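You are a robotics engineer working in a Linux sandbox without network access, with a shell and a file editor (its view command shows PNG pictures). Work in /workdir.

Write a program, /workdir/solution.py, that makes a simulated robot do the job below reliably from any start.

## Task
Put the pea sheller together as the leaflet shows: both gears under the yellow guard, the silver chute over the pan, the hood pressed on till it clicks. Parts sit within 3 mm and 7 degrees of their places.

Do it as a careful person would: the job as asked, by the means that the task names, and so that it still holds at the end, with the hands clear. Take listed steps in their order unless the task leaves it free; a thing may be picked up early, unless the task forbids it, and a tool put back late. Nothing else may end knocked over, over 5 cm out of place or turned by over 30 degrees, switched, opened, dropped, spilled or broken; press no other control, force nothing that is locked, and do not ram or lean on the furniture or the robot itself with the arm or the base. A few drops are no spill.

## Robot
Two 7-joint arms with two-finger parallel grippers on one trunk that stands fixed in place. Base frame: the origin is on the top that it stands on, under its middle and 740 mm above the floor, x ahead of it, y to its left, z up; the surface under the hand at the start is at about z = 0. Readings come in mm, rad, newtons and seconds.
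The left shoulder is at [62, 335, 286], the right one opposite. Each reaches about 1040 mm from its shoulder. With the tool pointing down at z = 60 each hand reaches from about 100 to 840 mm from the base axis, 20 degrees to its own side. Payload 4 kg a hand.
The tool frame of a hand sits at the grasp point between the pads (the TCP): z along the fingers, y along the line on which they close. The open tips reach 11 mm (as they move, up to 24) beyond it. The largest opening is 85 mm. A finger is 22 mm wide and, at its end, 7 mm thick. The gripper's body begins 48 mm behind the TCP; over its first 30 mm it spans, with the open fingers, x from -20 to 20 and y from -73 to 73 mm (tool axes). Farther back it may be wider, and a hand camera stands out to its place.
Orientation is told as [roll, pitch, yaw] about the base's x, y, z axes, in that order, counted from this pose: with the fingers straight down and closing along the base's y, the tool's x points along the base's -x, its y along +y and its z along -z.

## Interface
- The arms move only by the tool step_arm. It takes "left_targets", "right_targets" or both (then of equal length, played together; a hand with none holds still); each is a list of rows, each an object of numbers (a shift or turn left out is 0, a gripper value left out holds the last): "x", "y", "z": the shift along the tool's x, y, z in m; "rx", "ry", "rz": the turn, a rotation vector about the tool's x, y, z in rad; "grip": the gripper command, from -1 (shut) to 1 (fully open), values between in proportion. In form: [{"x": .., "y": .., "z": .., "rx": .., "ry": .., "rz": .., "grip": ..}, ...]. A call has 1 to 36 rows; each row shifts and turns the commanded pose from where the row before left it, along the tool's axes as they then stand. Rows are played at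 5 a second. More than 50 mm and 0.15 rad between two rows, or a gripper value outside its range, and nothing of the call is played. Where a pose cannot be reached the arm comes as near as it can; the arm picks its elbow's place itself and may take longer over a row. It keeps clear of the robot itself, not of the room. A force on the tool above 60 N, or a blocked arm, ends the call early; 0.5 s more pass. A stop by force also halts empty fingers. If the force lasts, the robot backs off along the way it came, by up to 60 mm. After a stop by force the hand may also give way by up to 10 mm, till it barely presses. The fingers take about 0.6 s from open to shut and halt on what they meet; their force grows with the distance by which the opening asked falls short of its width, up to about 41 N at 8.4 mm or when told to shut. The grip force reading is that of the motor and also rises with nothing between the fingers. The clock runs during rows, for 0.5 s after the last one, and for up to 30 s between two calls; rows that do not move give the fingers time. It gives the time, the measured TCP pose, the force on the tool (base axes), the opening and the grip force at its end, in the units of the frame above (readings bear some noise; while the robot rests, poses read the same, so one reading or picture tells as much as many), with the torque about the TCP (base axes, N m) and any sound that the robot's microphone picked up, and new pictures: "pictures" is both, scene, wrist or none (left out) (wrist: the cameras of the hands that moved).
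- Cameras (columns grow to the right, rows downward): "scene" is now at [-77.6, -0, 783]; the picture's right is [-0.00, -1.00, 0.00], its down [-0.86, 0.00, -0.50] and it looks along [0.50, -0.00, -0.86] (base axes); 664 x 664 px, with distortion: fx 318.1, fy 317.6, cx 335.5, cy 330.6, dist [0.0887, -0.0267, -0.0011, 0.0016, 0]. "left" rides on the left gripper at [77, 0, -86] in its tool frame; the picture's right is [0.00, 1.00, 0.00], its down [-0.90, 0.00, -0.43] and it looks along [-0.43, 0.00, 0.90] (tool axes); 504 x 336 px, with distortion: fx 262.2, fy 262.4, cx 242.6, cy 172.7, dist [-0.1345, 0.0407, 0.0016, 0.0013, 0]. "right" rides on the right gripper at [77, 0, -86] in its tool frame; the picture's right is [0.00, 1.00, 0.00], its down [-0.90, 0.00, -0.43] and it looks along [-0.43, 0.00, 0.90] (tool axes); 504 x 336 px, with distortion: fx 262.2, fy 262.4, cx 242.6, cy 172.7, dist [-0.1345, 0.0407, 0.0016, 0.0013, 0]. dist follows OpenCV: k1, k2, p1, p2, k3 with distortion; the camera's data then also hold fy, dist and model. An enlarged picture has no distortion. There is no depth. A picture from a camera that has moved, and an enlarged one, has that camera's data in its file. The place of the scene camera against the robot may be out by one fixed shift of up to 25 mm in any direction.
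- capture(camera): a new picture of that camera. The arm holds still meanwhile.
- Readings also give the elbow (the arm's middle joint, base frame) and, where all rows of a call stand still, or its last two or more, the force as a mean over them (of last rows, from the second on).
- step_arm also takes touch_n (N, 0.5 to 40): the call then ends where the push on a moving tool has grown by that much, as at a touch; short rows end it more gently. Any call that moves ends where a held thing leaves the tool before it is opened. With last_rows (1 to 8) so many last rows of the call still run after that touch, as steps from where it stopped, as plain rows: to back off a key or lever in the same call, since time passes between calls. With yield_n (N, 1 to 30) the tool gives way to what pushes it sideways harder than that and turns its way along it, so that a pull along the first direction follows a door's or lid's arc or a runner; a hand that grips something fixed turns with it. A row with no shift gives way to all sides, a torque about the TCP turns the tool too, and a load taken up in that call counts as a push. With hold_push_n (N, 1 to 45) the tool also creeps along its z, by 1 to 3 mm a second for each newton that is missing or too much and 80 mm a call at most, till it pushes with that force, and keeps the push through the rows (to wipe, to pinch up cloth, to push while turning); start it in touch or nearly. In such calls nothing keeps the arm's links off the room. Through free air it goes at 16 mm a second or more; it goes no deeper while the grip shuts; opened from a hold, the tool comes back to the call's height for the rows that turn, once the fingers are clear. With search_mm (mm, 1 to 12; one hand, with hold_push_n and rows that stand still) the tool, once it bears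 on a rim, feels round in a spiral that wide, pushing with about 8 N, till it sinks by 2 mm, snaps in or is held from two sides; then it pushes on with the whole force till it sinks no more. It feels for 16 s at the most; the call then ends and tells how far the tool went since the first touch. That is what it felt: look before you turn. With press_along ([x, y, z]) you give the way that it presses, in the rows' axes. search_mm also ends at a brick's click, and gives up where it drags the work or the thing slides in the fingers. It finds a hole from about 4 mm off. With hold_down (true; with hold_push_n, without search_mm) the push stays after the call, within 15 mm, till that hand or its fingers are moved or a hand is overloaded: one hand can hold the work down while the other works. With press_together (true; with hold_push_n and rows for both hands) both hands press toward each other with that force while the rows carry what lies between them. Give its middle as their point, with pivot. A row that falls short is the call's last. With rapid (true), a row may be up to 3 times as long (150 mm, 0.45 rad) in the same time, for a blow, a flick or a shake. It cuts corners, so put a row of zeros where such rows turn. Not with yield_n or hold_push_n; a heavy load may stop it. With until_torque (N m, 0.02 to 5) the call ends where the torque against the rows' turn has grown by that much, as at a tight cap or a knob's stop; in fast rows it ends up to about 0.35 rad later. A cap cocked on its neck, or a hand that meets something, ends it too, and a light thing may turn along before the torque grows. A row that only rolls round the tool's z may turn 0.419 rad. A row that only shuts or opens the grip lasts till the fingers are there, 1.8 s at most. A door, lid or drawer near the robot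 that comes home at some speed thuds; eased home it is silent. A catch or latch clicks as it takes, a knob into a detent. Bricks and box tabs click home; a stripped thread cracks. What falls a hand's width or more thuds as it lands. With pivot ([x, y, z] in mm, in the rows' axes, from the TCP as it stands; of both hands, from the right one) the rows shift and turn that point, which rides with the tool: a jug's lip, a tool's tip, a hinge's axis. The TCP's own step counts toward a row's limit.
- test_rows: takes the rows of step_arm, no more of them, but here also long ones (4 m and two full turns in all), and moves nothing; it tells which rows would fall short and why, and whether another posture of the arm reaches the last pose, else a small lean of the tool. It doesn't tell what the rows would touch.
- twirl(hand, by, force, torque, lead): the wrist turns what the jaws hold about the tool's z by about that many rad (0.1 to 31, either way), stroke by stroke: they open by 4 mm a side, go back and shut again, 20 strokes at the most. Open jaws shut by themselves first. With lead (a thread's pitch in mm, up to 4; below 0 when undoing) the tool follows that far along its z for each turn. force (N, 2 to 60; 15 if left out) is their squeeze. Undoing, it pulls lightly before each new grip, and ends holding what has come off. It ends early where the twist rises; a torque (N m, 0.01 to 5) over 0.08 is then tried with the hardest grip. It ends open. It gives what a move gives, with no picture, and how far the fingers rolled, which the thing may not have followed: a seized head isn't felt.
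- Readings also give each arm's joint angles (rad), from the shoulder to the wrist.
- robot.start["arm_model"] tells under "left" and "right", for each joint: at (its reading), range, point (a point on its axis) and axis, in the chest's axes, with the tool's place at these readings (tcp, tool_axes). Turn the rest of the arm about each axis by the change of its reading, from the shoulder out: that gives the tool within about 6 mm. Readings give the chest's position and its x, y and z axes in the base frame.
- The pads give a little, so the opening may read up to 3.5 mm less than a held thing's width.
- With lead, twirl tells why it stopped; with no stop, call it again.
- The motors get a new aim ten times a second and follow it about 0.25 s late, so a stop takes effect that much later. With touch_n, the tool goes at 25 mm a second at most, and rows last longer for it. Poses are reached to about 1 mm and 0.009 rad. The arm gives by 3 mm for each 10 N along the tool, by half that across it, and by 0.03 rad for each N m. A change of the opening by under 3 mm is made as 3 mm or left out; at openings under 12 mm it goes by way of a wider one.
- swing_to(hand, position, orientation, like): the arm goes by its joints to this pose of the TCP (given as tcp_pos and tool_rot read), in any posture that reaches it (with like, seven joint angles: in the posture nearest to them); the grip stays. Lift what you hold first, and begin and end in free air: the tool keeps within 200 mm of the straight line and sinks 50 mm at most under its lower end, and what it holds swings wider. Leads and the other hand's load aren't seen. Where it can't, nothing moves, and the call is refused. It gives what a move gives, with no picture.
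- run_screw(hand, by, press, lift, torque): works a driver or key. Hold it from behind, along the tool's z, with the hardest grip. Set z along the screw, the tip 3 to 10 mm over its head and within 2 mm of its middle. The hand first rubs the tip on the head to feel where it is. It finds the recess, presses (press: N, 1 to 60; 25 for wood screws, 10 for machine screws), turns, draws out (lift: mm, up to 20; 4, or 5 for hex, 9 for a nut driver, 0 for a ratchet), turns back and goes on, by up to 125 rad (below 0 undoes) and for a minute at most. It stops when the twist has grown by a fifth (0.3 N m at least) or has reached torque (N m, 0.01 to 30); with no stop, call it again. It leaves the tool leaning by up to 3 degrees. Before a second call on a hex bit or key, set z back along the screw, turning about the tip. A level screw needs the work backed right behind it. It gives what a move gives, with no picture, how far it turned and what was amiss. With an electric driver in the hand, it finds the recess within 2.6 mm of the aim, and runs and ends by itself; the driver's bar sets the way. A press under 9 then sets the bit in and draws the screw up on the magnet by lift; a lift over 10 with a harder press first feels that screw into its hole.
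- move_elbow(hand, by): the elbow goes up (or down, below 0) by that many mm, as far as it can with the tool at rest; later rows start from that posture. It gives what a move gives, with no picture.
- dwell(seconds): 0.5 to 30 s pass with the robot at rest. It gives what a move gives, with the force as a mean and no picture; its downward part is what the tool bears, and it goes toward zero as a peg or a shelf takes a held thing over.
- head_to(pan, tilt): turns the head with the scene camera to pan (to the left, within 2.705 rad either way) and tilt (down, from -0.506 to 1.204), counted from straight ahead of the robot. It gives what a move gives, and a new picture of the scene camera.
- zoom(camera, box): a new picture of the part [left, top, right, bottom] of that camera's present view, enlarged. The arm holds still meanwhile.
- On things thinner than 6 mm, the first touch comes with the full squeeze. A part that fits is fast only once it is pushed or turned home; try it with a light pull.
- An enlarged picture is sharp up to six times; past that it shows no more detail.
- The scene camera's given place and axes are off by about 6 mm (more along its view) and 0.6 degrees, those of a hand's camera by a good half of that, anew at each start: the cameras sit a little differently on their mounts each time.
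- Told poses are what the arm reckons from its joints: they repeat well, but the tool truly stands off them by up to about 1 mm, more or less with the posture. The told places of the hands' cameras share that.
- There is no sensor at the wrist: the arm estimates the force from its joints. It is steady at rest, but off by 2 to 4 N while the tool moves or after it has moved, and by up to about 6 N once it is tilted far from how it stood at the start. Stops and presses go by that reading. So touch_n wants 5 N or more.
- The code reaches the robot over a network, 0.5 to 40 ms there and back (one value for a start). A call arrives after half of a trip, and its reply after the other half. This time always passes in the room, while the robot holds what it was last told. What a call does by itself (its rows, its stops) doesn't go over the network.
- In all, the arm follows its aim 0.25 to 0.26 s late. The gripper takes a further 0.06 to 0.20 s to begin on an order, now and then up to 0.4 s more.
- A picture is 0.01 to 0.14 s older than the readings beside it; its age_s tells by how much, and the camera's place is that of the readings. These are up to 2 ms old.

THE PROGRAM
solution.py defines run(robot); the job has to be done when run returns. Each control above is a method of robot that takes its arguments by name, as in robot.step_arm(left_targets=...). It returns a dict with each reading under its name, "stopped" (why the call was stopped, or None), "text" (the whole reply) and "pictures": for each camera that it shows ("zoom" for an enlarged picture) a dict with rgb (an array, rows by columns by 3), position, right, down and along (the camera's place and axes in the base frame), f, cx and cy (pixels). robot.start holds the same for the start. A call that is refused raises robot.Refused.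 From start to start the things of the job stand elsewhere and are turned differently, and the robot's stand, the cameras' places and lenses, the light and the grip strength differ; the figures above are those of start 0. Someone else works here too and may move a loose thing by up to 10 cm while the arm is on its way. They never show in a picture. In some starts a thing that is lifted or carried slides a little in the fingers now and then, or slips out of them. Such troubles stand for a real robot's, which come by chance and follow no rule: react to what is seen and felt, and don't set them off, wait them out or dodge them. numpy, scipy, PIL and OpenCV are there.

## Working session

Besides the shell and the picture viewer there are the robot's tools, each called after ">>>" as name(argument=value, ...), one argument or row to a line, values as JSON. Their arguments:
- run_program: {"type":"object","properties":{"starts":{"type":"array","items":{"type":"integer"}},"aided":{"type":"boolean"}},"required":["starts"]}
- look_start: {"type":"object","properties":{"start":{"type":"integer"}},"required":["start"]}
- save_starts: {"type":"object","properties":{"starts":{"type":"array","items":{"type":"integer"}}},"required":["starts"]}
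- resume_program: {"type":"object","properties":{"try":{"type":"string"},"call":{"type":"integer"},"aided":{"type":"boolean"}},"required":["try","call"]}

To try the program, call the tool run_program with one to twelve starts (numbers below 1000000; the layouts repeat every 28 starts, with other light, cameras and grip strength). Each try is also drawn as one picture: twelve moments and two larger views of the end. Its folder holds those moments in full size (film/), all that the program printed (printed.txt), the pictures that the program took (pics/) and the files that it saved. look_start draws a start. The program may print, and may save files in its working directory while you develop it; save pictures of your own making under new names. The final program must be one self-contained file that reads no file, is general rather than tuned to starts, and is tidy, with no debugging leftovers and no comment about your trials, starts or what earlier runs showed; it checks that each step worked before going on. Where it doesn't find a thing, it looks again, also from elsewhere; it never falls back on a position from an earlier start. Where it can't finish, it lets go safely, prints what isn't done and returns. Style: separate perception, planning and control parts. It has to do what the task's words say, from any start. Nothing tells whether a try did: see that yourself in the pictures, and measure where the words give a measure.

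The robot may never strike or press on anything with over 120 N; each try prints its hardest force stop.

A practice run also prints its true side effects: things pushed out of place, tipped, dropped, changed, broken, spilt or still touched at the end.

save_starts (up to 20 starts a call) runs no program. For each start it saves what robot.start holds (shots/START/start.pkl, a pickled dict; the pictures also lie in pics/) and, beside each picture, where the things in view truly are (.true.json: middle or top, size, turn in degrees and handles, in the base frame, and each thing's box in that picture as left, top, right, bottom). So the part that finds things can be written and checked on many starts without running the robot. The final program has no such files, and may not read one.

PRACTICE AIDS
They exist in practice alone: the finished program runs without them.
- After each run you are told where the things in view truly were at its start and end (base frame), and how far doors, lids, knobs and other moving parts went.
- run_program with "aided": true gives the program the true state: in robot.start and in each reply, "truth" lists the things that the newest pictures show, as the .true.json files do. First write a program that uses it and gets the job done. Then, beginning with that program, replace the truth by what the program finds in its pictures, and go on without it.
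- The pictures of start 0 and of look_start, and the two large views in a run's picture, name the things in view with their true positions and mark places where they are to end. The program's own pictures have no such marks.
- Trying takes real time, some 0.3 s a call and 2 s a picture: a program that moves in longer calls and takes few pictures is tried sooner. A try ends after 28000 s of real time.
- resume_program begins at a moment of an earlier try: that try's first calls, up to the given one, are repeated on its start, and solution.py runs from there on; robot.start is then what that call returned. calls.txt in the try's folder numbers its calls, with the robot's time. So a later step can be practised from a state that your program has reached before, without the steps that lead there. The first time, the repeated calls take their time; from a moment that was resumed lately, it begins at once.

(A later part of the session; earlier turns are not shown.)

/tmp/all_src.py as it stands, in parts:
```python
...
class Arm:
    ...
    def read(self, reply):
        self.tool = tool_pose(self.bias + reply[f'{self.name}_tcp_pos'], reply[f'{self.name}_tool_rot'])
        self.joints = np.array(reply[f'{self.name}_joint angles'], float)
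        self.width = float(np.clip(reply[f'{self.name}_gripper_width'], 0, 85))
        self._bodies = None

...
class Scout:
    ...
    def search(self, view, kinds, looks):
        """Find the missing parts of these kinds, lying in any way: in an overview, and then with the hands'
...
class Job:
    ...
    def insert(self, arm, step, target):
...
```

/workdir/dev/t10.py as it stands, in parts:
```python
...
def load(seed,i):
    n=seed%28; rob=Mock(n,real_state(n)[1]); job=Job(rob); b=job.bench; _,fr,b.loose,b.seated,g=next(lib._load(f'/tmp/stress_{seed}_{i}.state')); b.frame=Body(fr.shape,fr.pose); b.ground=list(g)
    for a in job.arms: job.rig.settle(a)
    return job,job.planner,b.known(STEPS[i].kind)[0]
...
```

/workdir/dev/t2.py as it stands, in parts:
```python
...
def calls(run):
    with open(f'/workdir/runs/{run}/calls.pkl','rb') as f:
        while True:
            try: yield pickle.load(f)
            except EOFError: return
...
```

View /workdir/view/a.png

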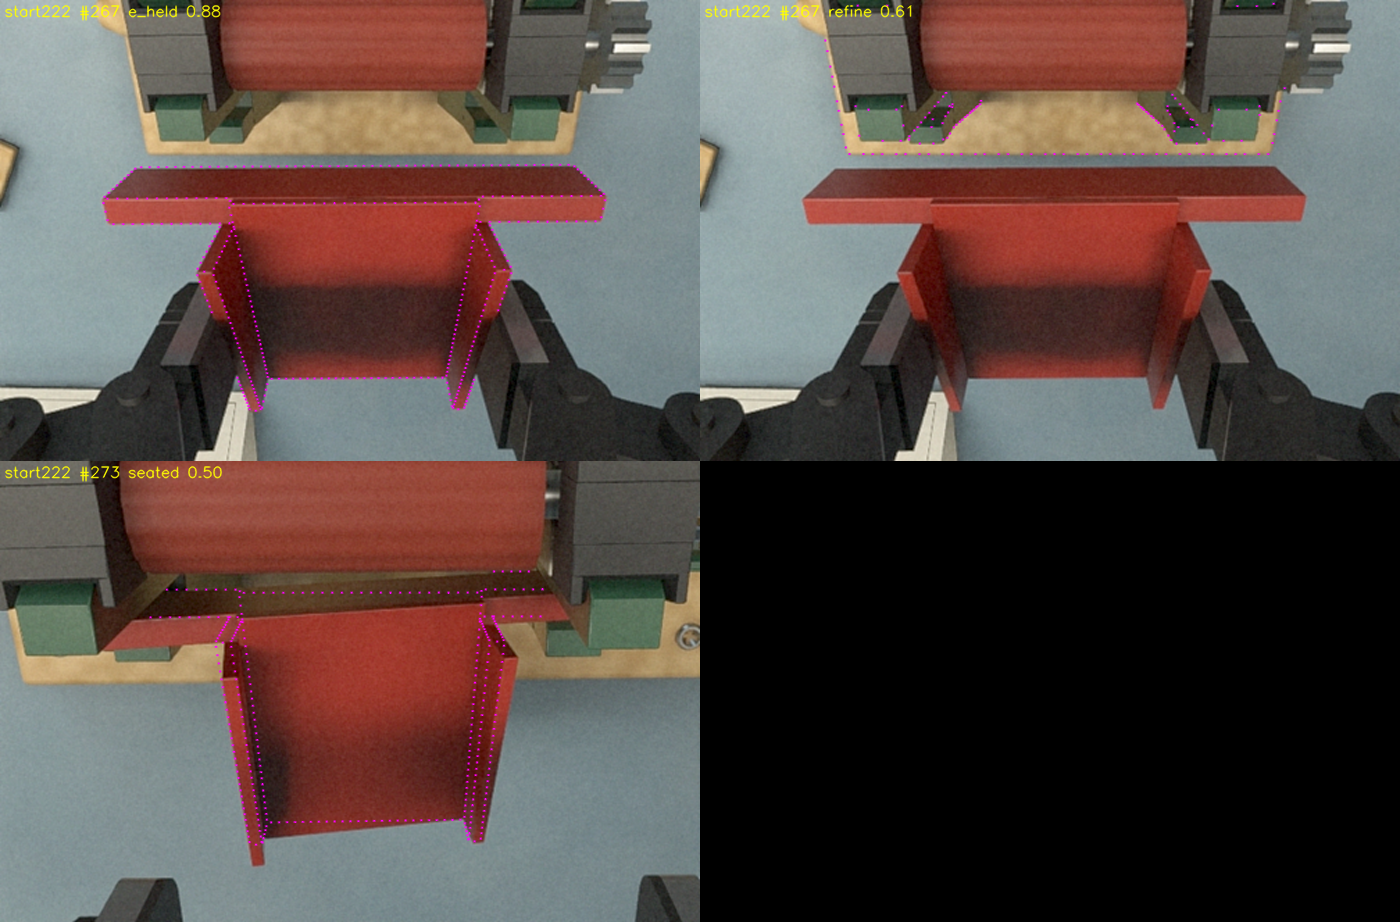

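```bash
cd /workdir && sed -n '268,285p' runs/024_start222/calls.txt | cut -c1-400; ls runs/024_start222/pics | grep png | tr '\n' ' '; grep -n "def locate_seated" -A32 src/30_perception.py
```

```text
268 459.7 s step_arm
269 463.7 s step_arm
270 481.6 s step_arm
271 482.9 s step_arm
272 484.8 s step_arm
273 484.8 s zoom
274 486.1 s test_rows
275 486.2 s test_rows
276 488.6 s step_arm
277 490.6 s swing_to
278 491.7 s step_arm
279 496.6 s step_arm
280 496.6 s zoom
281 497.2 s test_rows
282 498.1 s step_arm
283 501.9 s step_arm
284 502.9 s step_arm
285 504.3 s step_arm
000_left.png 000_right.png 000_scene.png 008_zoom.png 009_zoom.png 010_zoom.png 011_zoom.png 015_zoom.png 019_zoom.png 022_zoom.png 026_zoom.png 034_zoom.png 037_zoom.png 041_zoom.png 044_zoom.png 049_zoom.png 050_zoom.png 051_zoom.png 052_zoom.png 057_zoom.png 067_zoom.png 070_zoom.png 076_zoom.png 081_zoom.png 091_zoom.png 097_zoom.png 102_zoom.png 111_zoom.png 120_zoom.png 123_zoom.png 129_zoom.png 133_zoom.png 142_zoom.png 155_zoom.png 163_zoom.png 169_zoom.png 175_zoom.png 183_zoom.png 189_zoom.png 193_zoom.png 202_zoom.png 208_zoom.png 214_zoom.png 223_zoom.png 235_zoom.png 244_zoom.png 249_zoom.png 257_zoom.png 265_zoom.png 270_zoom.png 277_zoom.png 285_zoom.png 291_zoom.png 295_zoom.png 303_zoom.png 311_zoom.png 318_zoom.png 326_zoom.png 330_zoom.png 335_zoom.png 338_zoom.png 347_zoom.png 352_zoom.png 357_zoom.png 367_zoom.png 370_zoom.png 376_zoom.png 508:def locate_seated(view, kind, seat):
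509-    """Look for a part at its seat or, if it isn't plainly there, caught above it. A crank may still be swinging."""
510-    shape = PLAIN.shape if kind is CRANK else kind.shape
511-    spread = (1, 1, 1, .02, .02, .02)
512-    home = refine(view, shape, seat, spread, 2)
513-    caught = locate(view, shape, [shifted(seat, Z * height) for height in range(4, 65, 4)], 3, spread)
514-    return caught if caught.score > home.score + .15 else home
515-
516-
517-@functools.cache
518-def aspects(shape):
519-    """Directions all round a shape and, for each, what shows from there: points on edges, the edges' directions,
520-    and points in the shape's own colour. The points count from its middle."""
521-    heights, angles = np.linspace(-.995, .995, 200), 2.4 * np.arange(200)
522-    directions = np.c_[np.c_[np.cos(angles), np.sin(angles)] * np.sqrt(1 - heights ** 2)[:, None], heights]
523-    table = []
524-    for eye in shape.middle + 280 * directions:
525-        (points, tangents), (skin, paints) = shape.edges_seen(eye, 400), shape.skin_seen(eye, 100)
526-        skin = np.vstack([skin[paints == shape.paint], shape.middle])
527-        table.append([rows[np.linspace(0, len(rows) - 1, count).astype(int)]
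528-                      for rows, count in ((points - shape.middle, 72), (tangents, 72), (skin - shape.middle, 24))])
529-    return [np.array(column, np.float32) for column in (directions, *zip(*table))]
530-
531-
532-def strange_strokes(view):
533-    """A view's strokes, without those that the known bodies account for."""
534-    known = np.zeros(view.strokes.shape, np.uint8)
535-    for body in view.hiders:
536-        rest = view.with_hiders(other for other in view.hiders if other is not body)
537-        _, pixels, across, _ = outline(rest, body.shape, body.pose, 4000)
538-        known[(facing_of(across), *np.round(pixels).astype(int).T[::-1])] = 1
539-    known = np.array([cv2.dilate(layer, np.ones((5, 5), np.uint8)) for layer in known])
540-    return view.strokes * (1 - .7 * (known | np.roll(known, 1, axis=0) | np.roll(known, -1, axis=0)))
```

```bash
cd /workdir && python - <<'E'
import pickle,sys
sys.path.insert(0,'runs/024_start222')
c=pickle.load(open('runs/024_start222/calls.pkl','rb'))
print(type(c),len(c))
for k in range(266,274):
    x=c[k]
    print(k, str(x)[:1500]); print()
E
sed -n 1,200p dev/debug.py
```

```text
<class 'tuple'> 4


# ======================= development wrapper (not part of the final program) =======================
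import pickle, time, os, traceback, builtins
np.set_printoptions(precision=2, suppress=True, linewidth=220)
_KINDS = {k.name: k for k in PARTS + (REST, LEAFLET, FRAME)}
class _P(pickle.Pickler):
    def persistent_id(self, o):
        if isinstance(o, Kind): return ('kind', o.name)
        if isinstance(o, Shape):
            for k in _KINDS.values():
                if k.shape is o: return ('shape', k.name)
            if o is HEAD_POST: return ('post', 0)
            return _MADE.get(id(o))
class _U(pickle.Unpickler):
    def find_class(self, m, n): return globals()[n] if n in ('View', 'Body', 'Thing', 'Sighting', 'Load') else super().find_class(m, n)
    def persistent_load(self, p):
        return {'kind': lambda n: _KINDS[n], 'shape': lambda n: _KINDS[n].shape, 'post': lambda n: HEAD_POST, 'hand': draw_hand, 'limb': draw_limb}[p[0]](p[1])
_MADE = {}
def _track(tag, f):
    def g(n):
        s = f(n); _MADE[id(s)] = (tag, n); return s
    return g
draw_hand, draw_limb = _track('hand', draw_hand), _track('limb', draw_limb)
def _plain(o):
    if isinstance(o, View): return ('View', o.rgb, o.f, o.middle, o.camera, [_plain(h) for h in o.hiders], o.light)
    if isinstance(o, Body): return ('Body', o.shape, o.pose, o.blur, getattr(o, 'kind', None), getattr(o, 'astray', False))
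    if isinstance(o, Sighting): return ('Sighting', o.pose, o.score, o.shown, o.colours)
    if isinstance(o, (list, tuple)): return ('List', [_plain(x) for x in o])
    return None if callable(o) else o
def _back(o):
    if not isinstance(o, tuple): return o
    if o[0] == 'View': return View(*o[1:5], [_back(h) for h in o[5]], o[6])
    if o[0] == 'Body': return Thing(*o[1:])
    if o[0] == 'Sighting': return Sighting(*o[1:])
    return [_back(x) for x in o[1]]
def _load(path):
    with open(path, 'rb') as f:
        while True:
            try: yield _back(_U(f).load())
            except (EOFError, pickle.UnpicklingError): return
class _Spy:
    def __init__(s, robot):
        s.r, s.start, s.Refused, s.n, s.t, s.truth = robot, robot.start, robot.Refused, 0, 0, []
        s.log, s.cases, s.calls = open('log.txt', 'w'), open('cases.pkl', 'wb'), open('calls.pkl', 'wb')
        pickle.dump(robot.start, open('start.pkl', 'wb'))
    def say(s, *a): builtins.print(f'{s.t:6.1f} #{s.n:<3d}', *a, file=s.log, flush=True)
    def case(s, *a): _P(s.cases).dump(_plain(a)); s.cases.flush()
    def __getattr__(s, name):
        def call(**kw):
            try: r = getattr(s.r, name)(**kw)
            except s.Refused as e:
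                s.n += 1; s.say('   REFUSED', name, str(e)[:200]); raise
            s.n += 1; s.t = r.get('t', s.t)
            if name not in ('zoom', 'test_rows'): s.truth = []
            if r.get('pictures') and 'truth' in r: s.truth = s.truth + [t for t in r['truth'] if t['centre'] not in [u['centre'] for u in s.truth]]
            pickle.dump((s.n, name, kw, {k: v for k, v in r.items() if k != 'pictures'}), s.calls); s.calls.flush()
            if name == 'test_rows' and 'fall short' in r['text']: s.say('   test:', r['text'][:150])
            if r.get('stopped'): s.say('   STOP', r['stopped'], [(k, r[k]) for k in r if k.endswith('_force') and 'grip' not in k and k[:4] in str(kw)[:8]])
            extra = {k: v for k, v in r.items() if not k.startswith(('left', 'right', 'chest', 'head', 'every row')) and 'of its own' not in k and k not in ('t', 'text', 'stopped', 'truth', 'pictures')}
            if extra: s.say('   EXTRA', str(extra)[:260])
            return r
        return call
    def near(s, kind, at):
        name = 'roller hood' if kind is HOOD else kind.name; c = apply(at, kind.shape.centre)
        T = [t for t in s.truth if t['name'] == name]
        if not T: return ''
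        t = min(T, key=lambda t: np.linalg.norm(t['centre'] - c))
        return f"err {c - t['centre']} yaw {(np.degrees(yaw_of(at)) - t['yaw'] + 90) % 180 - 90:.1f} tilt {np.degrees(np.arccos(np.clip(at[2, 2], -1, 1))):.1f}/{t['tilt']}"
_read = Arm.read
Arm.read = lambda a, reply: (_read(a, reply), setattr(a, 'force', np.array(reply[a.name + '_force'], float)))[0]
_run = run
def run(robot):
    spy = _Spy(robot); G = globals(); depth = [0]
    G['print'] = lambda *a: spy.say('PRINT', *a)
    def see(name, show):
        f = G[name]
        def g(*a):
            depth[0] += 1
            try: r = f(*a)
            finally: depth[0] -= 1
            if not depth[0] and show(a, r) is not None: spy.case(name, spy.n, a, r, {'t': spy.truth}); spy.say('  ', name, show(a, r))
            return r
        G[name] = g
    std = lambda a, r: f'{a[1].name} {r.score:.2f} shown {r.shown:.2f} at {apply(r.pose, a[1].shape.centre)} {spy.near(a[1], r.pose)}'
    see('locate_near', lambda a, r: std(a, r) + f' moved {gap_between(a[2], r.pose):.1f}')
    see('locate_lying', std); see('locate_seated', lambda a, r: std(a, r) + f' off {apply(r.pose, a[1].shape.middle) - apply(a[2], a[1].shape.middle)}')
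    see('locate_held', lambda a, r: std(a, r) + f' slid {a[2][:3, :3].T @ (r.pose - a[2] @ a[3])[:3, 3]} {np.degrees(rotvec_of(inverse(a[2]) @ r.pose @ inverse(a[3])))}')
    see('refine', lambda a, r: f'frame {r.score:.2f} {(r.pose - a[2])[:3, 3]} {np.degrees(rotvec_of(inverse(a[2]) @ r.pose))}' if a[1] is FRAME.shape else None)
    see('calibrate', lambda a, r: f'{len(a[0])} views {r[2]:.2f} frame {r[0][:3, 3]} {np.degrees(rotvec_of(r[0]))} cam {r[1][:3, 3]} {np.degrees(rotvec_of(r[1]))}')
    see('discover_leaflet', lambda a, r: 'None' if r is None else f'{r[:3, 3]} {yaw_of(r):.2f} {spy.near(LEAFLET, r)}')
    see('locate_afresh', lambda a, r: std(a, r) + f' moved {gap_between(a[2], r.pose):.1f} turned {np.degrees(angle_between(a[2], r.pose)):.0f}')
    see('locate', lambda a, r: f'astray {r.score:.2f} shown {r.shown:.2f} moved {gap_between(a[2][0], r.pose):.1f}')
    haul = Dragnet.haul
    def hauled(net, hunches):
        depth[0] += 1
        try: r = haul(net, hunches)
        finally: depth[0] -= 1
        spy.case('haul', spy.n, [net.views, net.kind, net.centre, hunches], r, {'t': spy.truth})
        spy.say('PRINT', 'haul', net.kind.name[:6], len(net.views), f'{r.score:.2f} shown {r.shown:.2f} at {(apply(r.pose, net.kind.shape.centre) - net.centre * (1, 1, 0)).round()} {spy.near(net.kind, r.pose)}')
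        return r
    Dragnet.haul = hauled
    recheck = Scout.recheck
    def rechecked(sc, net, step):
        h = net.fitted(step.kind.shape, sc.bench.seat(step)); off = inverse(sc.bench.seat(step)) @ h.pose
        spy.say('PRINT', f'home {step.kind.name[:4]} {h.score:.2f}/{h.shown:.2f} {np.linalg.norm(apply(off, step.kind.shape.middle) - step.kind.shape.middle):.1f} {angle_between(off, np.eye(4)):.2f}')
        recheck(sc, net, step)
    Scout.recheck = rechecked
    d = G['discover']
    def discover(*a, **k):
        depth[0] += 1
        try: r = d(*a, **k)
        finally: depth[0] -= 1
        old = [c[1].pose for c in k.get('claims', ())]; R = r; r = [(t.kind, t.pose) for t in R]
        if any(a[1].values()): spy.say('   discover', 'missing', {q.name: n - sum(f is q for f, _ in r) for q, n in a[1].items() if n > sum(f is q for f, _ in r)}, *[f'{q.name} {apply(x, q.shape.centre).round()} {spy.near(q, x)};' for q, x in r if not any(x is o for o in old)])
        return R
    G['discover'] = discover
    def note(cls, name, before=None, after=None):
        f = getattr(cls, name, None)
        def g(self, *a, **k):
            if before: spy.say(name, before(self, *a, **k))
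            r = f(self, *a, **k)
            if after: spy.say('  ', name, after(self, r, *a, **k))
            return r
        if f: setattr(cls, name, g)
    def checkpoint(j, step):
        i = STEPS.index(step); b = j.bench
        with open(f'state{i}.pkl', 'wb') as f: _P(f).dump(_plain((spy.n, b.frame, b.loose, b.seated, np.array(b.ground), dict(j.scout.cameras.errors, bias=[a.bias for a in j.arms]))))
        return f'==== {i} {step.kind.name}'
    note(Job, 'fit', checkpoint)
    note(Job, 'pick', lambda j, t: f'{t.arm.name} {t.thing.kind.name} final={not t.laying} pinch {t.thing.kind.pinches.index(t.grasp.pinch)} lean {np.degrees(lean_of(t.thing.pose @ t.grasp.closing)):.0f} skew {angle_between(t.grasp.held, t.grasp.closing):.1f} open {t.opening:.0f}',
         lambda j, r, t: f'width {t.arm.width:.1f}/{t.grasp.pinch.width} q {t.arm.joints}')
    note(Rig, 'feel', None, lambda j, r, arm, goal, *a: f'{r} off {(arm.tool - goal)[:3, 3]} F {arm.force}')
    note(Rig, 'press', None, lambda j, r, arm, *a: f'{a} at {arm.tool[:3, 3]} F {arm.force}')
    note(Rig, 'settle', lambda j, arm: f'{arm.name} {arm.joints}', lambda j, r, arm: f'{arm.joints}')
    def travelled(j, r, arm, w, *a):
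        return f'{arm.name} {r} to {w[-1][:3, 3]} off {(arm.tool - w[-1])[:3, 3]} {np.degrees(angle_between(arm.tool, w[-1])):.1f} w {arm.width:.1f}'
    note(Rig, 'travel', None, travelled)
    for n in ('lay_down', 'put_back', 'press_home', 'recover', 'release'): note(Job, n, lambda *a, **k: '')
    note(Planner, 'way_back', None, lambda j, r, arm: f'{r is not None} {arm.joints}')
    for n in ('survey', 'search', 'face', 'inspect', 'hunt'): note(Scout, n, lambda *a, **k: '')
    note(Rig, 'probe', None, lambda j, r, arm: f'at {arm.tool[:3, 3]}')
    note(Planner, 'way_out', None, lambda j, r, arm: f'{r is not None} {arm.joints}')
    note(Cameras, 'overview', None, lambda j, r: spy.case('overview', spy.n, [r], None, {'t': spy.truth}))
    note(Cameras, 'all_round', None, lambda j, r, arm: spy.case('all_round', spy.n, [r], None, {'t': spy.truth}))
    if DROPS:
        # DROPS = (chance, most, radius about the frame, earliest steps to choose from)
        rng = np.random.default_rng(int(sum(robot.start['left_tcp_pos']) * 10 + robot.start['pictures']['scene']['f'] * 100)); play = Rig.play; plan = {}; jobs = []; init = Job.__init__
        Job.__init__ = lambda j, r: (init(j, r), jobs.append(j))[0]; first = rng.choice(DROPS[3])
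        def dropping(rig, arm, poses, **o):
            b = jobs[0].bench
            if arm.load and not o and arm.load not in plan and len(b.seated) >= first and gap_between(poses[-1], arm.aim) > 60 and sum(plan.values()) < DROPS[1]:
                near = [k for k, p in enumerate(poses[:33]) if np.linalg.norm((p - b.frame.pose)[:2, 3]) < DROPS[2]]
                plan[arm.load] = bool(near) and rng.random() < DROPS[0]
                if plan[arm.load]:
                    k = max(0, rng.choice(near) - 1); rows = rig.rows(arm.aim, poses[:k + 3]); rows[k]['grip'] = min(1., (arm.load.width + 8) / 42.5 - 1)
                    rig.call('step_arm', **{arm.name + '_targets': rows}); arm.sent_to(poses[:k + 3][-1])
                    spy.say('PRINT', 'PROVOKED', arm.load.kind.name[:6], (poses[k] - b.frame.pose)[:3, 3].round())
                    rig.set_jaws(arm, max(arm.load.width - arm.load.kind.squeeze, .3)); return False
            return play(rig, arm, poses, **o)
        Rig.play = dropping
    if RESUME:
        folder, index = RESUME; now = robot.start; spy.start = pickle.load(open(f'/workdir/runs/{folder}/start.pkl', 'rb'))
        def prepare(j):
            spy.n, frame, j.bench.loose, j.bench.seated, ground, j.scout.cameras.errors = next(_load(f'/workdir/runs/{folder}/state{index}.pkl'))
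            j.bench.frame, j.bench.ground = Body(frame.shape, frame.pose), list(ground)
            j.scout.calibrated = list(j.arms)
            for a, b in zip(j.arms, j.scout.cameras.errors.pop('bias', np.zeros((2, 3)))): a.correct(b)
            j.rig.call('step_arm', left_targets=[{'x': 0.}])
        Job.prepare = prepare; fit = Job.fit
        Job.fit = lambda j, step: fit(j, step) if STEPS.index(step) >= index else None
    if LAST is not None:
        fit2 = Job.fit; Job.fit = lambda j, step: fit2(j, step) if STEPS.index(step) <= LAST else None
    try: _run(spy)
    except Exception:
        spy.say(traceback.format_exc()); builtins.print(traceback.format_exc()[-400:])
    spy.say('END cpu', round(time.process_time()))Traceback (most recent call last):
  File "<stdin>", line 6, in <module>
IndexError: tuple index out of range
```

```bash
cd /workdir && grep -h "probe at" -B3 -A6 runs/01[5-9]_*/log.txt runs/02*/log.txt | grep -v EXTRA\ {\'stopped | grep -E "feel|probe|first touch|locate_seated|travel .* False|release" | cut -c1-170 | head -120; echo; grep -l "probe at" runs/*/log.txt | wc -l
```

```text
 431.9 #286    feel False off [ 1.8  -0.09 16.49] F [ 0.7  0.5 -1.2]
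 436.7 #287    EXTRA {'the left tool went since the first touch': [-1.8, -0.6, -15.9], 'stopped in row 5 (left hand)': 'it sank and bears again, or is held from two sides
 436.7 #287    probe at [489.38 -84.06 121.6 ]
 436.7 #287 release 
 439.6 #290    locate_seated feed chute 0.84 shown 0.93 at [488.82 -84.46 108.3 ] err [-0.18  0.54  1.3 ] yaw -0.1 tilt 3.2/4 off [-0.82 -0.79 -0.73]
 369.6 #248    feel False off [ 0.64 -0.06 16.46] F [-0.6  1.2 -0.6]
 374.6 #249    EXTRA {'the right tool went since the first touch': [-1.8, 0.1, -15.2], 'stopped in row 5 (right hand)': 'it sank and bears again, or is held from two side
 374.6 #249    probe at [489.91  23.92 111.  ]
 374.6 #249 release 
 377.5 #252    locate_seated hull chute 0.90 shown 0.88 at [489.4   23.87 102.86] err [ 0.4  -1.13  0.86] yaw -0.1 tilt 3.5/4 off [-0.66  0.42 -1.06]
  82.8 #54     feel False off [ 0.69 -0.22  5.46] F [-1.1  1.2 -1.3]
  96.7 #55     EXTRA {'the right tool went since the first touch': [-0.7, 1.5, -3.8], 'stopped in row 5 (right hand)': 'it sank and bears again, or is held from two sides
  96.7 #55     probe at [ 488.73 -102.55   54.7 ]
  96.7 #55  release 
  99.1 #58     locate_seated pea pan 0.79 shown 1.00 at [489.7  -96.46  34.69] err [-0.3   0.54 -0.31] yaw -0.2 tilt 1.3/0 off [0.24 0.91 0.02]
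 548.9 #353    feel False off [-0.1   0.28  6.29] F [-0.5  1.7  2.4]
 553.1 #354    EXTRA {'the left tool went since the first touch': [3.0, -0.7, -6.9], 'stopped in row 5 (left hand)': 'it sank and bears again, or is held from two sides; 
 553.1 #354    probe at [489.61 -30.5  181.6 ]
 553.1 #354 release 
 555.7 #357    locate_seated hood 0.74 shown 0.85 at [490.04 -29.72 154.38] err [ 0.04  0.28 -0.62] yaw 0.1 tilt 1.1/0 off [-0.14  0.41 -0.91]
 560.5 #361    feel True off [ 0.35 -0.43  2.51] F [-0.7 -0.8  5.5]
 631.4 #393    feel False off [ 1.17 -0.22  6.2 ] F [-0.7 -0.8 -1.3]
 636.6 #394    EXTRA {'the right tool went since the first touch': [-0.1, -2.9, -7.2], 'stopped in row 5 (right hand)': 'it sank and bears again, or is held from two side
 636.6 #394    probe at [269.72 -91.82 180.7 ]
 636.6 #394 release 
 639.2 #397    locate_seated hood 0.76 shown 0.86 at [270.02 -90.3  154.38] err [ 0.02 -0.3  -0.62] yaw -0.2 tilt 0.6/0 off [ 0.36 -0.08 -0.69]
 377.8 #250    feel False off [ 0.45 -0.33 20.05] F [-0.5  0.2 -0.1]
 388.6 #251    EXTRA {'the right tool went since the first touch': [-2.1, -2.1, -17.6], 'stopped in row 5 (right hand)': 'it sank and bears again, or is held from two sid
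 388.6 #251    probe at [489.03 -85.81 121.8 ]
 388.6 #251 release 
 391.4 #254    locate_seated feed chute 0.77 shown 0.88 at [489.51 -85.38 108.94] err [ 0.51 -0.38  1.94] yaw -0.1 tilt 3.3/4 off [-0.64 -0.94 -0.25]
 351.3 #237    feel False off [ 0.49 -0.33 16.99] F [-1.3  1.1 -0.9]
 369.2 #238    EXTRA {'the right tool went since the first touch': [-1.3, 1.3, -2.3]}
 369.2 #238    probe at [488.7   25.24 110.8 ]
 369.2 #238 release 
 372.5 #241    locate_seated hull chute 0.88 shown 0.92 at [488.7   23.89 103.24] err [-0.3  -1.11  1.24] yaw 0.3 tilt 2.9/4 off [-0.69 -0.47 -0.21]
 395.8 #255    feel False off [ 0.51  0.   18.  ] F [-0.8  0.8 -0.1]
 405.1 #256    EXTRA {'the right tool went since the first touch': [-1.3, -1.3, -16.5], 'stopped in row 5 (right hand)': 'it sank and bears again, or is held from two sid
 405.1 #256    probe at [489.62 -83.24 120.6 ]
 405.1 #256 release 
 407.9 #259    locate_seated feed chute 0.86 shown 0.93 at [490.19 -84.8  108.57] err [0.19 0.2  1.57] yaw 0.6 tilt 3.4/4 off [-0.65 -1.17  0.17]
 438.9 #276    feel False off [-1.25 -0.34 10.03] F [-1.4 -0.4  2. ]
 444.1 #277    EXTRA {'the left tool went since the first touch': [1.8, 1.2, -8.3], 'stopped in row 5 (left hand)': 'it sank and bears again, or is held from two sides; t
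 444.1 #277    probe at [419.23 -29.29 146.1 ]
 444.1 #277 release 
 447.4 #280    locate_seated gear guard 0.76 shown 0.84 at [418.77 -31.39 109.35] err [-0.23 -2.39 -0.65] yaw 0.9 tilt 0.7/0 off [ 0.35 -0.74  0.35]
 480.0 #293    feel True off [ 0.16 -0.69  3.89] F [-3.6  2.1  8.5]
 491.8 #294    EXTRA {'the left tool went since the first touch': [0.8, 0.4, -2.3], 'stopped in row 5 (left hand)': 'it sank and bears again, or is held from two sides; t
 491.8 #294    probe at [478.3  -30.38 185.6 ]
 491.8 #294 release 
 494.7 #297    locate_seated hood 0.74 shown 0.66 at [488.03 -30.56 153.53] err [-1.97 -0.56 -1.47] yaw -0.2 tilt 0.3/0 off [-0.49 -0.53 -1.79]
 500.7 #301    feel True off [0.07 0.3  1.78] F [-2.6  1.9  4.9]
 278.1 #179    feel False off [ 0.35  0.43 10.71] F [-1.6  3.4  2.8]
 287.0 #180    EXTRA {'the left tool went since the first touch': [-0.3, 0.1, -10.5], 'stopped in row 5 (left hand)': 'it sank and bears again, or is held from two sides;
 287.0 #180    probe at [535.6  -30.73 139.3 ]
 287.0 #180 release 
 289.7 #183    locate_seated nylon bearing 0.93 shown 0.71 at [536.24 -30.5  114.22] err [ 0.24 -0.5   1.22] yaw 0.2 tilt 0.2/0 off [-0.11 -0.18  0.57]
 462.9 #289    feel False off [ 0.53  0.31 17.21] F [-0.2 -1.2  0.7]
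 467.4 #290    EXTRA {'the right tool went since the first touch': [-0.7, -1.2, -15.9], 'stopped in row 5 (right hand)': 'it sank and bears again, or is held from two sid
 467.4 #290    probe at [489.63 -83.39 121.2 ]
 467.4 #290 release 
 470.4 #293    locate_seated feed chute 0.87 shown 0.93 at [490.23 -84.93 108.76] err [0.23 0.07 1.76] yaw -0.0 tilt 3.3/4 off [-0.04 -0.72 -0.15]
 415.1 #282    feel False off [-0.88 -1.04 12.09] F [ 0.4 -0.9  1.8]
 419.0 #283    EXTRA {'the left tool went since the first touch': [1.8, 1.0, -8.6], 'stopped in row 5 (left hand)': 'it sank and bears again, or is held from two sides; t
 419.0 #283    probe at [417.81 -31.   147.9 ]
 419.0 #283 release 
 421.8 #286    locate_seated gear guard 0.90 shown 0.82 at [417.66 -32.03 109.77] err [-0.34 -2.03 -0.23] yaw -0.1 tilt 2.1/0 off [-1.13 -0.46  0.63]
 320.9 #218    feel False off [ 1.55 -1.07 16.96] F [ 0.   0.3 -0.4]
 326.4 #219    EXTRA {'the left tool went since the first touch': [-1.9, 0.2, -15.8], 'stopped in row 5 (left hand)': 'it sank and bears again, or is held from two sides;
 326.4 #219    probe at [488.93  22.85 111.8 ]
 326.4 #219 release 
 329.2 #222    locate_seated hull chute 0.88 shown 0.93 at [488.56  23.05 102.91] err [-0.44 -1.95  0.91] yaw -0.2 tilt 2.2/4 off [-0.82 -0.12 -1.08]
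 408.8 #270    feel True off [-0.02 -0.12  3.65] F [-2.  -0.3  5.4]
 424.2 #271    EXTRA {'the left tool went since the first touch': [-0.7, 1.9, -0.7], 'stopped in row 5 (left hand)': 'it sank and bears again, or is held from two sides; 
 424.2 #271    probe at [477.67 -29.19 184.6 ]
 424.2 #271 release 
 426.7 #274    locate_seated hood 0.69 shown 0.71 at [489.5  -30.15 155.68] err [-0.5  -0.15  0.68] yaw -0.5 tilt 0.8/0 off [0.19 0.73 0.45]
 492.9 #316    feel False off [-0.82  0.1   4.08] F [-0.6 -1.6  1.7]
 500.7 #317    EXTRA {'the right tool went since the first touch': [-2.1, -0.4, -4.5], 'stopped in row 5 (right hand)': 'it sank and bears again, or is held from two side
 500.7 #317    probe at [490.24 -29.99 181.2 ]
 500.7 #317 release 
 503.6 #320    locate_seated hood 0.76 shown 0.83 at [489.   -29.85 154.52] err [-1.    0.15 -0.48] yaw 0.0 tilt 1.1/0 off [-0.71 -0.48 -0.74]
  84.2 #55     feel False off [-0.71 -0.28  8.47] F [-3.3  0.3  1.6]
 101.9 #56     EXTRA {'the left tool went since the first touch': [-0.8, 1.0, -0.8]}
 101.9 #56     probe at [ 481.95 -139.99   61.9 ]
 101.9 #56  release 
 105.0 #58     travel left False to [ 481.95 -139.99  121.9 ] off [-0.3  2.4 -6.7] 0.5 w 9.9
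 105.0 #59     locate_seated pea pan 0.86 shown 0.85 at [490.54 -97.38  34.66] err [ 0.54  0.62 -0.34] yaw -0.2 tilt 0.3/0 off [ 0.61  0.54 -0.14]
 405.8 #268    feel False off [ 1.08 -0.92 16.35] F [-0.2 -2.3 -0.1]
 410.5 #269    EXTRA {'the left tool went since the first touch': [-1.0, -0.4, -15.4], 'stopped in row 5 (left hand)': 'it sank and bears again, or is held from two sides
 410.5 #269    probe at [488.97 -84.55 118.6 ]
 410.5 #269 release 
 413.4 #272    locate_seated feed chute 0.85 shown 0.93 at [488.58 -85.32 107.98] err [-0.42 -0.32  0.98] yaw -0.1 tilt 3.1/4 off [-1.12 -1.02 -0.8 ]
 652.2 #392    feel False off [ 0.19 -0.47  7.77] F [0.4 0.4 2.8]
 669.3 #393    EXTRA {'the right tool went since the first touch': [-1.5, 0.5, -1.6], 'stops so far': 1}
 669.3 #393    probe at [388.2   24.06 118.  ]
 686.0 #394    EXTRA {'the right tool went since the first touch': [1.5, -0.3, -0.9], 'stops so far': 1}
 686.0 #394    probe at [389.8   23.86 117.  ]
 696.0 #401    feel False off [ 1.22  1.01 16.73] F [0.9 0.8 3.5]
 701.0 #402    EXTRA {'the right tool went since the first touch': [-2.0, -0.2, -16.2], 'stops so far': 1, 'stopped in row 5 (right hand)': 'it sank and bears again, or i
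 701.0 #402    probe at [388.34  23.01 117.6 ]
 701.0 #402 release 
 703.8 #405    locate_seated hull chute 0.91 shown 0.86 at [389.25  25.27 102.63] err [0.25 0.27 0.63] yaw 0.4 tilt 3.3/4 off [-0.91  0.96 -1.28]
  85.3 #55     feel False off [ 0.5  -0.98  7.21] F [ 0.5 -0.5  0.4]
  96.1 #56     EXTRA {'the left tool went since the first touch': [-1.8, 2.5, -7.3], 'stopped in row 5 (left hand)': 'it sank and bears again, or is held from two sides; 
  96.1 #56     probe at [439.8  -96.14  50.6 ]
  96.1 #56  release 
  98.5 #59     locate_seated pea pan 0.89 shown 0.90 at [439.4  -98.3   34.84] err [ 0.4  -1.3  -0.16] yaw -0.0 tilt 1.3/0 off [-0.7   0.04 -0.24]
 235.4 #145    feel False off [-0.35  0.38 10.84] F [-0.8  0.7  1.5]
 249.7 #146    EXTRA {'the left tool went since the first touch': [0.7, 0.2, -10.5], 'stopped in row 5 (left hand)': 'it sank and bears again, or is held from two sides; 
 249.7 #146    probe at [486.65 -30.17 139.2 ]
 249.7 #146 release 
 252.6 #149    locate_seated nylon bearing 0.93 shown 0.64 at [486.16 -30.6  114.85] err [ 0.16 -0.6   1.85] yaw -0.1 tilt 0.3/0 off [ 0.17 -0.72  1.08]
 358.1 #218    feel False off [ 1.21 -0.69 16.76] F [1.1 0.3 1.4]
 363.5 #219    EXTRA {'the left tool went since the first touch': [-1.7, 0.5, -16.7], 'stopped in row 5 (left hand)': 'it sank and bears again, or is held from two sides;
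 363.5 #219    probe at [439.62  23.66 111.4 ]
 363.5 #219 release 
 366.3 #222    locate_seated hull chute 0.87 shown 0.93 at [439.3   23.98 102.77] err [ 0.3  -1.02  0.77] yaw 0.0 tilt 2.2/4 off [-0.59 -0.08 -1.2 ]
 104.8 #69     feel False off [ 1.43 -0.27  6.22] F [-1.   0.4  0.9]
 110.0 #70     EXTRA {'the right tool went since the first touch': [-1.5, 2.8, -7.3], 'stopped in row 5 (right hand)': 'it sank and bears again, or is held from two sides

52
```

```bash
cd /workdir && cat > dev/t36.py <<'E'
import re,glob,sys,numpy as np,collections
np.set_printoptions(precision=2,suppress=True,linewidth=200)
num=r'-?\d+\.?\d*(?:e[-+]?\d+)?'
def vec(s): return np.array([float(x) for x in re.findall(num,s)])
rows=collections.defaultdict(list)
for f in sorted(glob.glob('runs/01[5-9]_*/log.txt')+glob.glob('runs/02*/log.txt')):
    L=open(f).read().split('\n'); yaw=0; probes=[]; feel=None; arm=None; prev=None
    for i,l in enumerate(L):
        m=re.search(r'calibrate .* frame \[.*?\] \[(.*?)\]',l)
        if m: yaw=vec(m.group(1))[2]
        m=re.search(r' pick (left|right) ',l)
        if m: arm=m.group(1); probes=[]
        m=re.search(r'locate_held',l)
        if m: probes=[]
        m=re.search(r'feel (True|False) off \[(.*?)\]',l)
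        if m: feel=(m.group(1),vec(m.group(2)))
        m=re.search(r"first touch': \[(.*?)\]",l)
        if m: probes.append((vec(m.group(1)),'it sank' in l))
        m=re.search(r'locate_seated (.*?) (-?\d\.\d\d) shown (\S+) .* off \[(.*?)\]',l)
        if m and feel:
            rows[m.group(1)].append((f.split('/')[1],yaw,arm,feel,list(probes),float(m.group(2)),float(m.group(3)),vec(m.group(4)), 'face' in ''.join(L[i-4:i])))
for k,R in rows.items():
    sc=np.array([r[5] for r in R]); print(k,len(R),'score pct',np.percentile(sc,[0,2,5,25,50]), 'probed',sum(bool(r[4]) for r in R))
    for side in (0,1):
        for arm in ('left','right'):
            S=[r for r in R if (abs(r[1])>45)==side and r[2]==arm and r[5]>.6 and np.abs(r[7]).max()<4]
            if S: print('    yaw',side*-90,arm,len(S),'probed',sum(bool(r[4]) for r in S),'seen off',np.mean([r[7] for r in S],0),np.std([r[7] for r in S],0),'feel off',np.mean([r[3][1] for r in S if not r[4]] or [np.zeros(3)],0), 'probe went',np.mean([r[4][-1][0] for r in S if r[4]] or [np.zeros(3)],0))
    for r in R:
        if r[5]<.62: print('      low',r[0],r[2],r[5],r[6],r[7],r[4],r[8])
E
python dev/t36.py
```

```text
pea pan 114 score pct [0.69 0.75 0.81 0.88 0.92] probed 6
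    yaw 0 left 22 probed 3 seen off [ 0.39  0.31 -0.34] [0.53 0.24 0.25] feel off [0.41 0.35 0.89] probe went [-1.13  1.47 -3.  ]
    yaw 0 right 82 probed 3 seen off [0.31 0.24 0.06] [0.44 0.41 0.43] feel off [0.32 0.15 1.33] probe went [-0.83  1.53 -5.33]
    yaw -90 left 5 probed 0 seen off [ 0.01 -0.25 -0.43] [0.2  0.45 0.15] feel off [ 0.16 -0.54  0.84] probe went [0. 0. 0.]
    yaw -90 right 5 probed 0 seen off [0.19 0.24 0.37] [0.23 0.33 0.29] feel off [0.64 0.39 1.47] probe went [0. 0. 0.]
bronze bearing 224 score pct [0.16 0.19 0.25 0.91 0.93] probed 0
    yaw 0 left 75 probed 0 seen off [ 0.02 -0.05  0.1 ] [0.29 0.33 0.21] feel off [0.23 0.   1.09] probe went [0. 0. 0.]
    yaw 0 right 117 probed 0 seen off [ 0.19 -0.03  0.47] [0.31 0.32 0.29] feel off [ 0.18 -0.06  1.5 ] probe went [0. 0. 0.]
    yaw -90 left 1 probed 0 seen off [-0.38  0.06  0.22] [0. 0. 0.] feel off [-0.51  0.2   0.93] probe went [0. 0. 0.]
    yaw -90 right 15 probed 0 seen off [ 0.08 -0.1   0.14] [0.36 0.3  0.33] feel off [ 0.18 -0.    1.55] probe went [0. 0. 0.]
      low 015_start60 right 0.19 0.83 [ 0.09  0.07 -0.3 ] [] True
      low 015_start71 right 0.2 0.83 [-0.27  0.35  1.14] [] True
      low 015_start78 left 0.16 0.81 [-0.41  0.28  0.96] [] True
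      low 016_start31 left 0.21 0.81 [-0.46  0.32 -0.01] [] True
      low 016_start31 left 0.21 0.8 [-0.87  0.19  0.08] [] True
      low 016_start31 left 0.22 0.8 [-0.82  0.08  0.04] [] True
      low 016_start31 left 0.19 0.81 [-1.02  0.2   0.04] [] True
      low 016_start53 left 0.4 0.97 [ 2.18 -1.34 64.26] [] True
      low 016_start53 left 0.24 0.81 [-0.36  0.57 -0.04] [] True
      low 016_start53 left 0.25 0.83 [-0.17  0.75  0.  ] [] True
      low 016_start53 left 0.25 0.83 [-0.11  0.65  0.04] [] True
      low 016_start53 left 0.25 0.83 [-0.09  0.39 -0.06] [] True
      low 016_start53 left 0.26 0.82 [ 0.09  0.65 -0.05] [] True
      low 017_start34 left 0.18 0.81 [-0.53  0.16  0.13] [] True
      low 017_start61 left 0.2 0.83 [ 0.5  -0.48 -0.25] [] True
      low 017_start61 left 0.19 0.82 [ 0.47 -0.27 -0.29] [] True
crank roller 106 score pct [0.43 0.51 0.55 0.64 0.7 ] probed 0
    yaw 0 left 8 probed 0 seen off [ 0.23  0.23 -0.  ] [0.42 0.51 0.19] feel off [ 0.01 -0.02  1.02] probe went [0. 0. 0.]
    yaw 0 right 74 probed 0 seen off [0.75 0.25 0.24] [0.65 0.4  0.63] feel off [0.38 0.08 1.34] probe went [0. 0. 0.]
    yaw -90 left 4 probed 0 seen off [ 0.28 -0.94  0.13] [0.27 0.39 0.17] feel off [-0.41 -0.18  1.27] probe went [0. 0. 0.]
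    yaw -90 right 4 probed 0 seen off [-0.29 -0.08  0.18] [0.42 0.4  0.04] feel off [-0.06  0.6   1.09] probe went [0. 0. 0.]
      low 015_start76 right 0.61 0.92 [ 0.2  -0.35  0.18] [] False
      low 016_start42 right 0.61 0.9 [ 2.08 -0.15 -0.4 ] [] False
      low 017_start61 right 0.58 0.68 [ 1.68 -3.39 16.09] [] True
      low 017_start61 right 0.57 0.66 [ 1.88 -3.65 16.08] [] True
      low 017_start61 right 0.58 0.67 [ 1.71 -3.66 16.09] [] True
      low 017_start61 right 0.55 0.68 [ 1.9  -3.74 11.93] [] True
      low 017_start61 right 0.55 0.68 [ 1.59 -3.51 11.89] [] True
      low 017_start61 right 0.58 0.66 [ 2.01 -3.53 15.95] [] True
      low 017_start61 right 0.55 0.63 [ 1.86 -3.52 20.1 ] [] True
      low 017_start61 right 0.56 0.67 [ 1.91 -3.43 19.95] [] True
      low 017_start61 right 0.55 0.68 [ 1.81 -3.45 11.98] [] True
      low 017_start61 right 0.43 0.73 [ 1.68 -0.04  0.15] [] True
      low 019_start90 right 0.51 0.91 [-0.27 -0.19  0.31] [] False
      low 020_start109 right 0.52 0.97 [-0.03 -0.   -0.53] [] False
      low 020_start121 right 0.61 0.91 [ 1.76  0.34 -0.31] [] False
      low 021_start125 right 0.61 0.92 [ 1.49  0.45 -0.68] [] False
      low 022_start202 right 0.6 0.99 [ 0.37 -0.33  0.27] [] False
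      low 022_start205 right 0.59 0.93 [ 0.86 -0.62 -0.1 ] [] False
      low 023_start134 right 0.49 0.9 [-0.35 -0.51  0.22] [] False
      low 024_start220 right 0.6 0.91 [ 1.5  -0.17 -0.2 ] [] False
nylon bearing 198 score pct [0.18 0.29 0.87 0.9  0.92] probed 8
    yaw 0 left 100 probed 5 seen off [ 0.07 -0.44  0.83] [0.3  0.35 0.41] feel off [0.1  0.15 0.63] probe went [  0.34   0.32 -10.6 ]
    yaw 0 right 76 probed 3 seen off [0.1  0.04 0.84] [0.31 0.39 0.4 ] feel off [0.14 0.08 1.2 ] probe went [ -0.1  -0.3 -10.5]
    yaw -90 left 5 probed 0 seen off [ 0.07 -0.27  0.23] [0.18 0.23 0.26] feel off [-0.06 -0.2   0.83] probe went [0. 0. 0.]
    yaw -90 right 11 probed 0 seen off [0.02 0.1  0.8 ] [0.36 0.25 0.37] feel off [0.03 0.29 1.1 ] probe went [0. 0. 0.]
      low 017_start39 left 0.3 0.75 [ 0.42 -0.19 -0.35] [] True
      low 017_start54 left 0.36 0.77 [-0.01  0.3  -0.17] [] True
      low 017_start57 right 0.19 0.74 [-0.43 -0.43  0.12] [] True
      low 017_start57 right 0.18 0.73 [-0.36  0.03  0.18] [] True
      low 018_start22 right 0.19 0.7 [ 0.11  0.15 -0.11] [] True
      low 018_start22 right 0.18 0.7 [0.07 0.31 0.11] [] True
plain roller 105 score pct [0.43 0.54 0.55 0.67 0.7 ] probed 0
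    yaw 0 left 41 probed 0 seen off [ 0.25 -0.33 -0.05] [0.52 0.52 0.34] feel off [ 0.17 -0.23  0.95] probe went [0. 0. 0.]
    yaw 0 right 44 probed 0 seen off [0.21 0.05 0.25] [0.39 0.55 0.31] feel off [0.25 0.25 1.38] probe went [0. 0. 0.]
    yaw -90 left 4 probed 0 seen off [-0.47 -0.41 -0.12] [0.41 0.15 0.15] feel off [-0.03 -0.26  0.82] probe went [0. 0. 0.]
    yaw -90 right 4 probed 0 seen off [ 0.13 -0.12  0.28] [0.3  0.2  0.22] feel off [0.26 0.09 1.16] probe went [0. 0. 0.]
      low 017_start50 right 0.57 0.82 [-0.98  0.51 -0.59] [] True
      low 017_start50 right 0.57 0.76 [-3.39 -2.4   9.18] [] True
      low 017_start50 right 0.6 0.75 [-3.06 -2.66 12.58] [] True
      low 017_start50 right 0.43 0.76 [-0.09  0.79 -0.17] [] True
      low 017_start50 right 0.46 0.73 [ 0.54  0.48 -0.11] [] True
      low 017_start50 right 0.54 0.81 [-0.18  0.23 -0.79] [] True
      low 017_start50 right 0.55 0.85 [-0.45  0.42 -0.7 ] [] True
      low 017_start50 right 0.54 0.87 [ 0.56 -0.24  0.65] [] True
      low 017_start50 right 0.56 0.87 [ 0.21 -0.47  0.68] [] True
      low 017_start50 right 0.57 0.86 [ 0.32 -0.1   1.04] [] True
      low 017_start50 right 0.54 0.87 [ 0.32 -0.26  0.81] [] True
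      low 019_start90 right 0.59 0.97 [0.77 0.03 0.35] [] False
pressure block 195 score pct [0.41 0.56 0.64 0.9  0.92] probed 0
    yaw 0 left 96 probed 0 seen off [-0.04 -0.16 -0.35] [0.3  0.31 0.37] feel off [ 0.08  0.28 -0.39] probe went [0. 0. 0.]
    yaw 0 right 72 probed 0 seen off [0.04 0.15 0.08] [0.32 0.35 0.42] feel off [ 0.07 -0.14 -0.38] probe went [0. 0. 0.]
    yaw -90 left 9 probed 0 seen off [ 0.25  0.04 -0.14] [0.35 0.31 0.33] feel off [-0.31 -0.01 -0.46] probe went [0. 0. 0.]
    yaw -90 right 7 probed 0 seen off [ 0.06 -0.13  0.1 ] [0.24 0.42 0.19] feel off [-0.11 -0.05 -0.27] probe went [0. 0. 0.]
      low 017_start43 left 0.43 0.78 [ 0.34 -0.2   0.16] [] True
      low 017_start43 right 0.47 0.79 [ 0.4  -0.7  -0.03] [] True
      low 017_start45 left 0.59 0.98 [ 1.48 -2.72 43.65] [] True
      low 017_start45 left 0.45 0.79 [-0.62 -0.47 -0.02] [] True
      low 017_start45 left 0.6 1.0 [ 0.03  0.38 19.7 ] [] True
      low 017_start45 left 0.58 1.0 [ 0.1  -0.16 23.99] [] True
      low 017_start45 left 0.61 1.0 [ 0.45  0.08 23.46] [] True
      low 017_start45 left 0.41 0.79 [-0.22 -0.08  0.09] [] True
      low 017_start45 left 0.57 1.0 [-0.09  0.56 19.56] [] True
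hull chute 91 score pct [0.5  0.84 0.85 0.87 0.88] probed 18
    yaw 0 left 29 probed 7 seen off [ 0.04  0.05 -1.4 ] [0.48 0.57 0.32] feel off [ 0.4  -0.47  1.19] probe went [ -1.6    0.21 -15.94]
    yaw 0 right 53 probed 8 seen off [ 0.1  -0.   -0.94] [0.51 0.54 0.4 ] feel off [ 0.33 -0.29  1.64] probe went [ -1.59   0.04 -12.09]
    yaw -90 left 3 probed 0 seen off [ 0.42 -0.3  -1.43] [0.39 0.48 0.39] feel off [-0.08 -0.33  1.16] probe went [0. 0. 0.]
    yaw -90 right 5 probed 2 seen off [ 0.01  0.03 -0.92] [0.49 0.4  0.44] feel off [0.08 0.11 1.69] probe went [ 0.   -0.25 -1.35]
      low 024_start222 left 0.5 0.78 [-0.39 -0.09  0.35] [(array([-1.6, -1.2, -3.8]), False)] False
feed chute 89 score pct [0.54 0.72 0.77 0.8  0.84] probed 13
    yaw 0 left 50 probed 7 seen off [ 0.02 -1.04 -0.84] [0.48 0.2  0.22] feel off [ 0.27 -0.46  1.4 ] probe went [ -1.49  -0.43 -15.59]
    yaw 0 right 30 probed 5 seen off [ 0.17 -1.09 -0.6 ] [0.41 0.19 0.39] feel off [ 0.35 -0.32  1.68] probe went [ -1.3   -1.42 -16.6 ]
    yaw -90 right 8 probed 1 seen off [-0.79 -0.04 -0.39] [0.21 0.55 0.4 ] feel off [-0.38  0.1   1.75] probe went [ -0.8  -1.6 -16.8]
      low 015_start27 right 0.54 0.97 [ 0.4  -0.08 -0.79] [] True
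gear guard 98 score pct [0.02 0.18 0.24 0.86 0.89] probed 3
    yaw 0 left 40 probed 3 seen off [-0.23 -0.17  0.13] [0.72 0.36 0.39] feel off [ 0.23 -0.09  0.95] probe went [ 1.27  0.5  -5.97]
    yaw 0 right 40 probed 0 seen off [-0.09 -0.03  0.32] [0.66 0.33 0.53] feel off [0.18 0.07 1.4 ] probe went [0. 0. 0.]
    yaw -90 left 5 probed 0 seen off [-0.1  -0.4  -0.01] [0.29 0.36 0.6 ] feel off [-0.1  -0.22  0.91] probe went [0. 0. 0.]
    yaw -90 right 3 probed 0 seen off [-0.25 -0.42  0.21] [0.35 0.09 0.26] feel off [-0.16  0.09  1.46] probe went [0. 0. 0.]
      low 017_start46 right 0.18 0.82 [-0.12  0.06  0.02] [] True
      low 017_start55 left 0.23 0.83 [0.21 0.46 0.08] [] True
      low 017_start55 left 0.4 1.0 [-2.59 -1.79  8.72] [] True
      low 017_start55 left 0.41 1.0 [-2.05 -2.05  8.36] [] True
      low 017_start55 left 0.25 0.82 [-0.49  0.47 -0.45] [] True
      low 017_start55 left 0.39 1.0 [-1.72 -2.17  8.28] [] True
      low 017_start55 left 0.24 0.83 [-0.19  0.38 -0.04] [] True
      low 017_start55 left 0.24 0.83 [0.38 0.36 0.05] [] True
      low 019_start90 left 0.02 0.83 [ 0.61 -0.27  0.11] [] True
      low 019_start99 right 0.1 0.83 [-0.52 -0.02  0.42] [] True
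hood 83 score pct [0.16 0.68 0.69 0.73 0.74] probed 15
    yaw 0 left 51 probed 9 seen off [-0.01 -0.09 -0.59] [0.49 0.35 0.69] feel off [-0.04 -0.08  0.24] probe went [ 0.33  0.2  -4.66]
    yaw 0 right 23 probed 4 seen off [-0.07 -0.06 -0.41] [0.35 0.29 0.42] feel off [ 0.31 -0.12  0.4 ] probe went [-0.72 -0.4  -5.65]
    yaw -90 right 8 probed 2 seen off [ 0.08 -0.01 -0.56] [0.2  0.17 0.26] feel off [-0.06  0.66  0.15] probe went [-0.1  -2.4  -6.55]
      low 016_start42 left 0.16 0.93 [ 0.1  -0.14 -0.34] [] True
```

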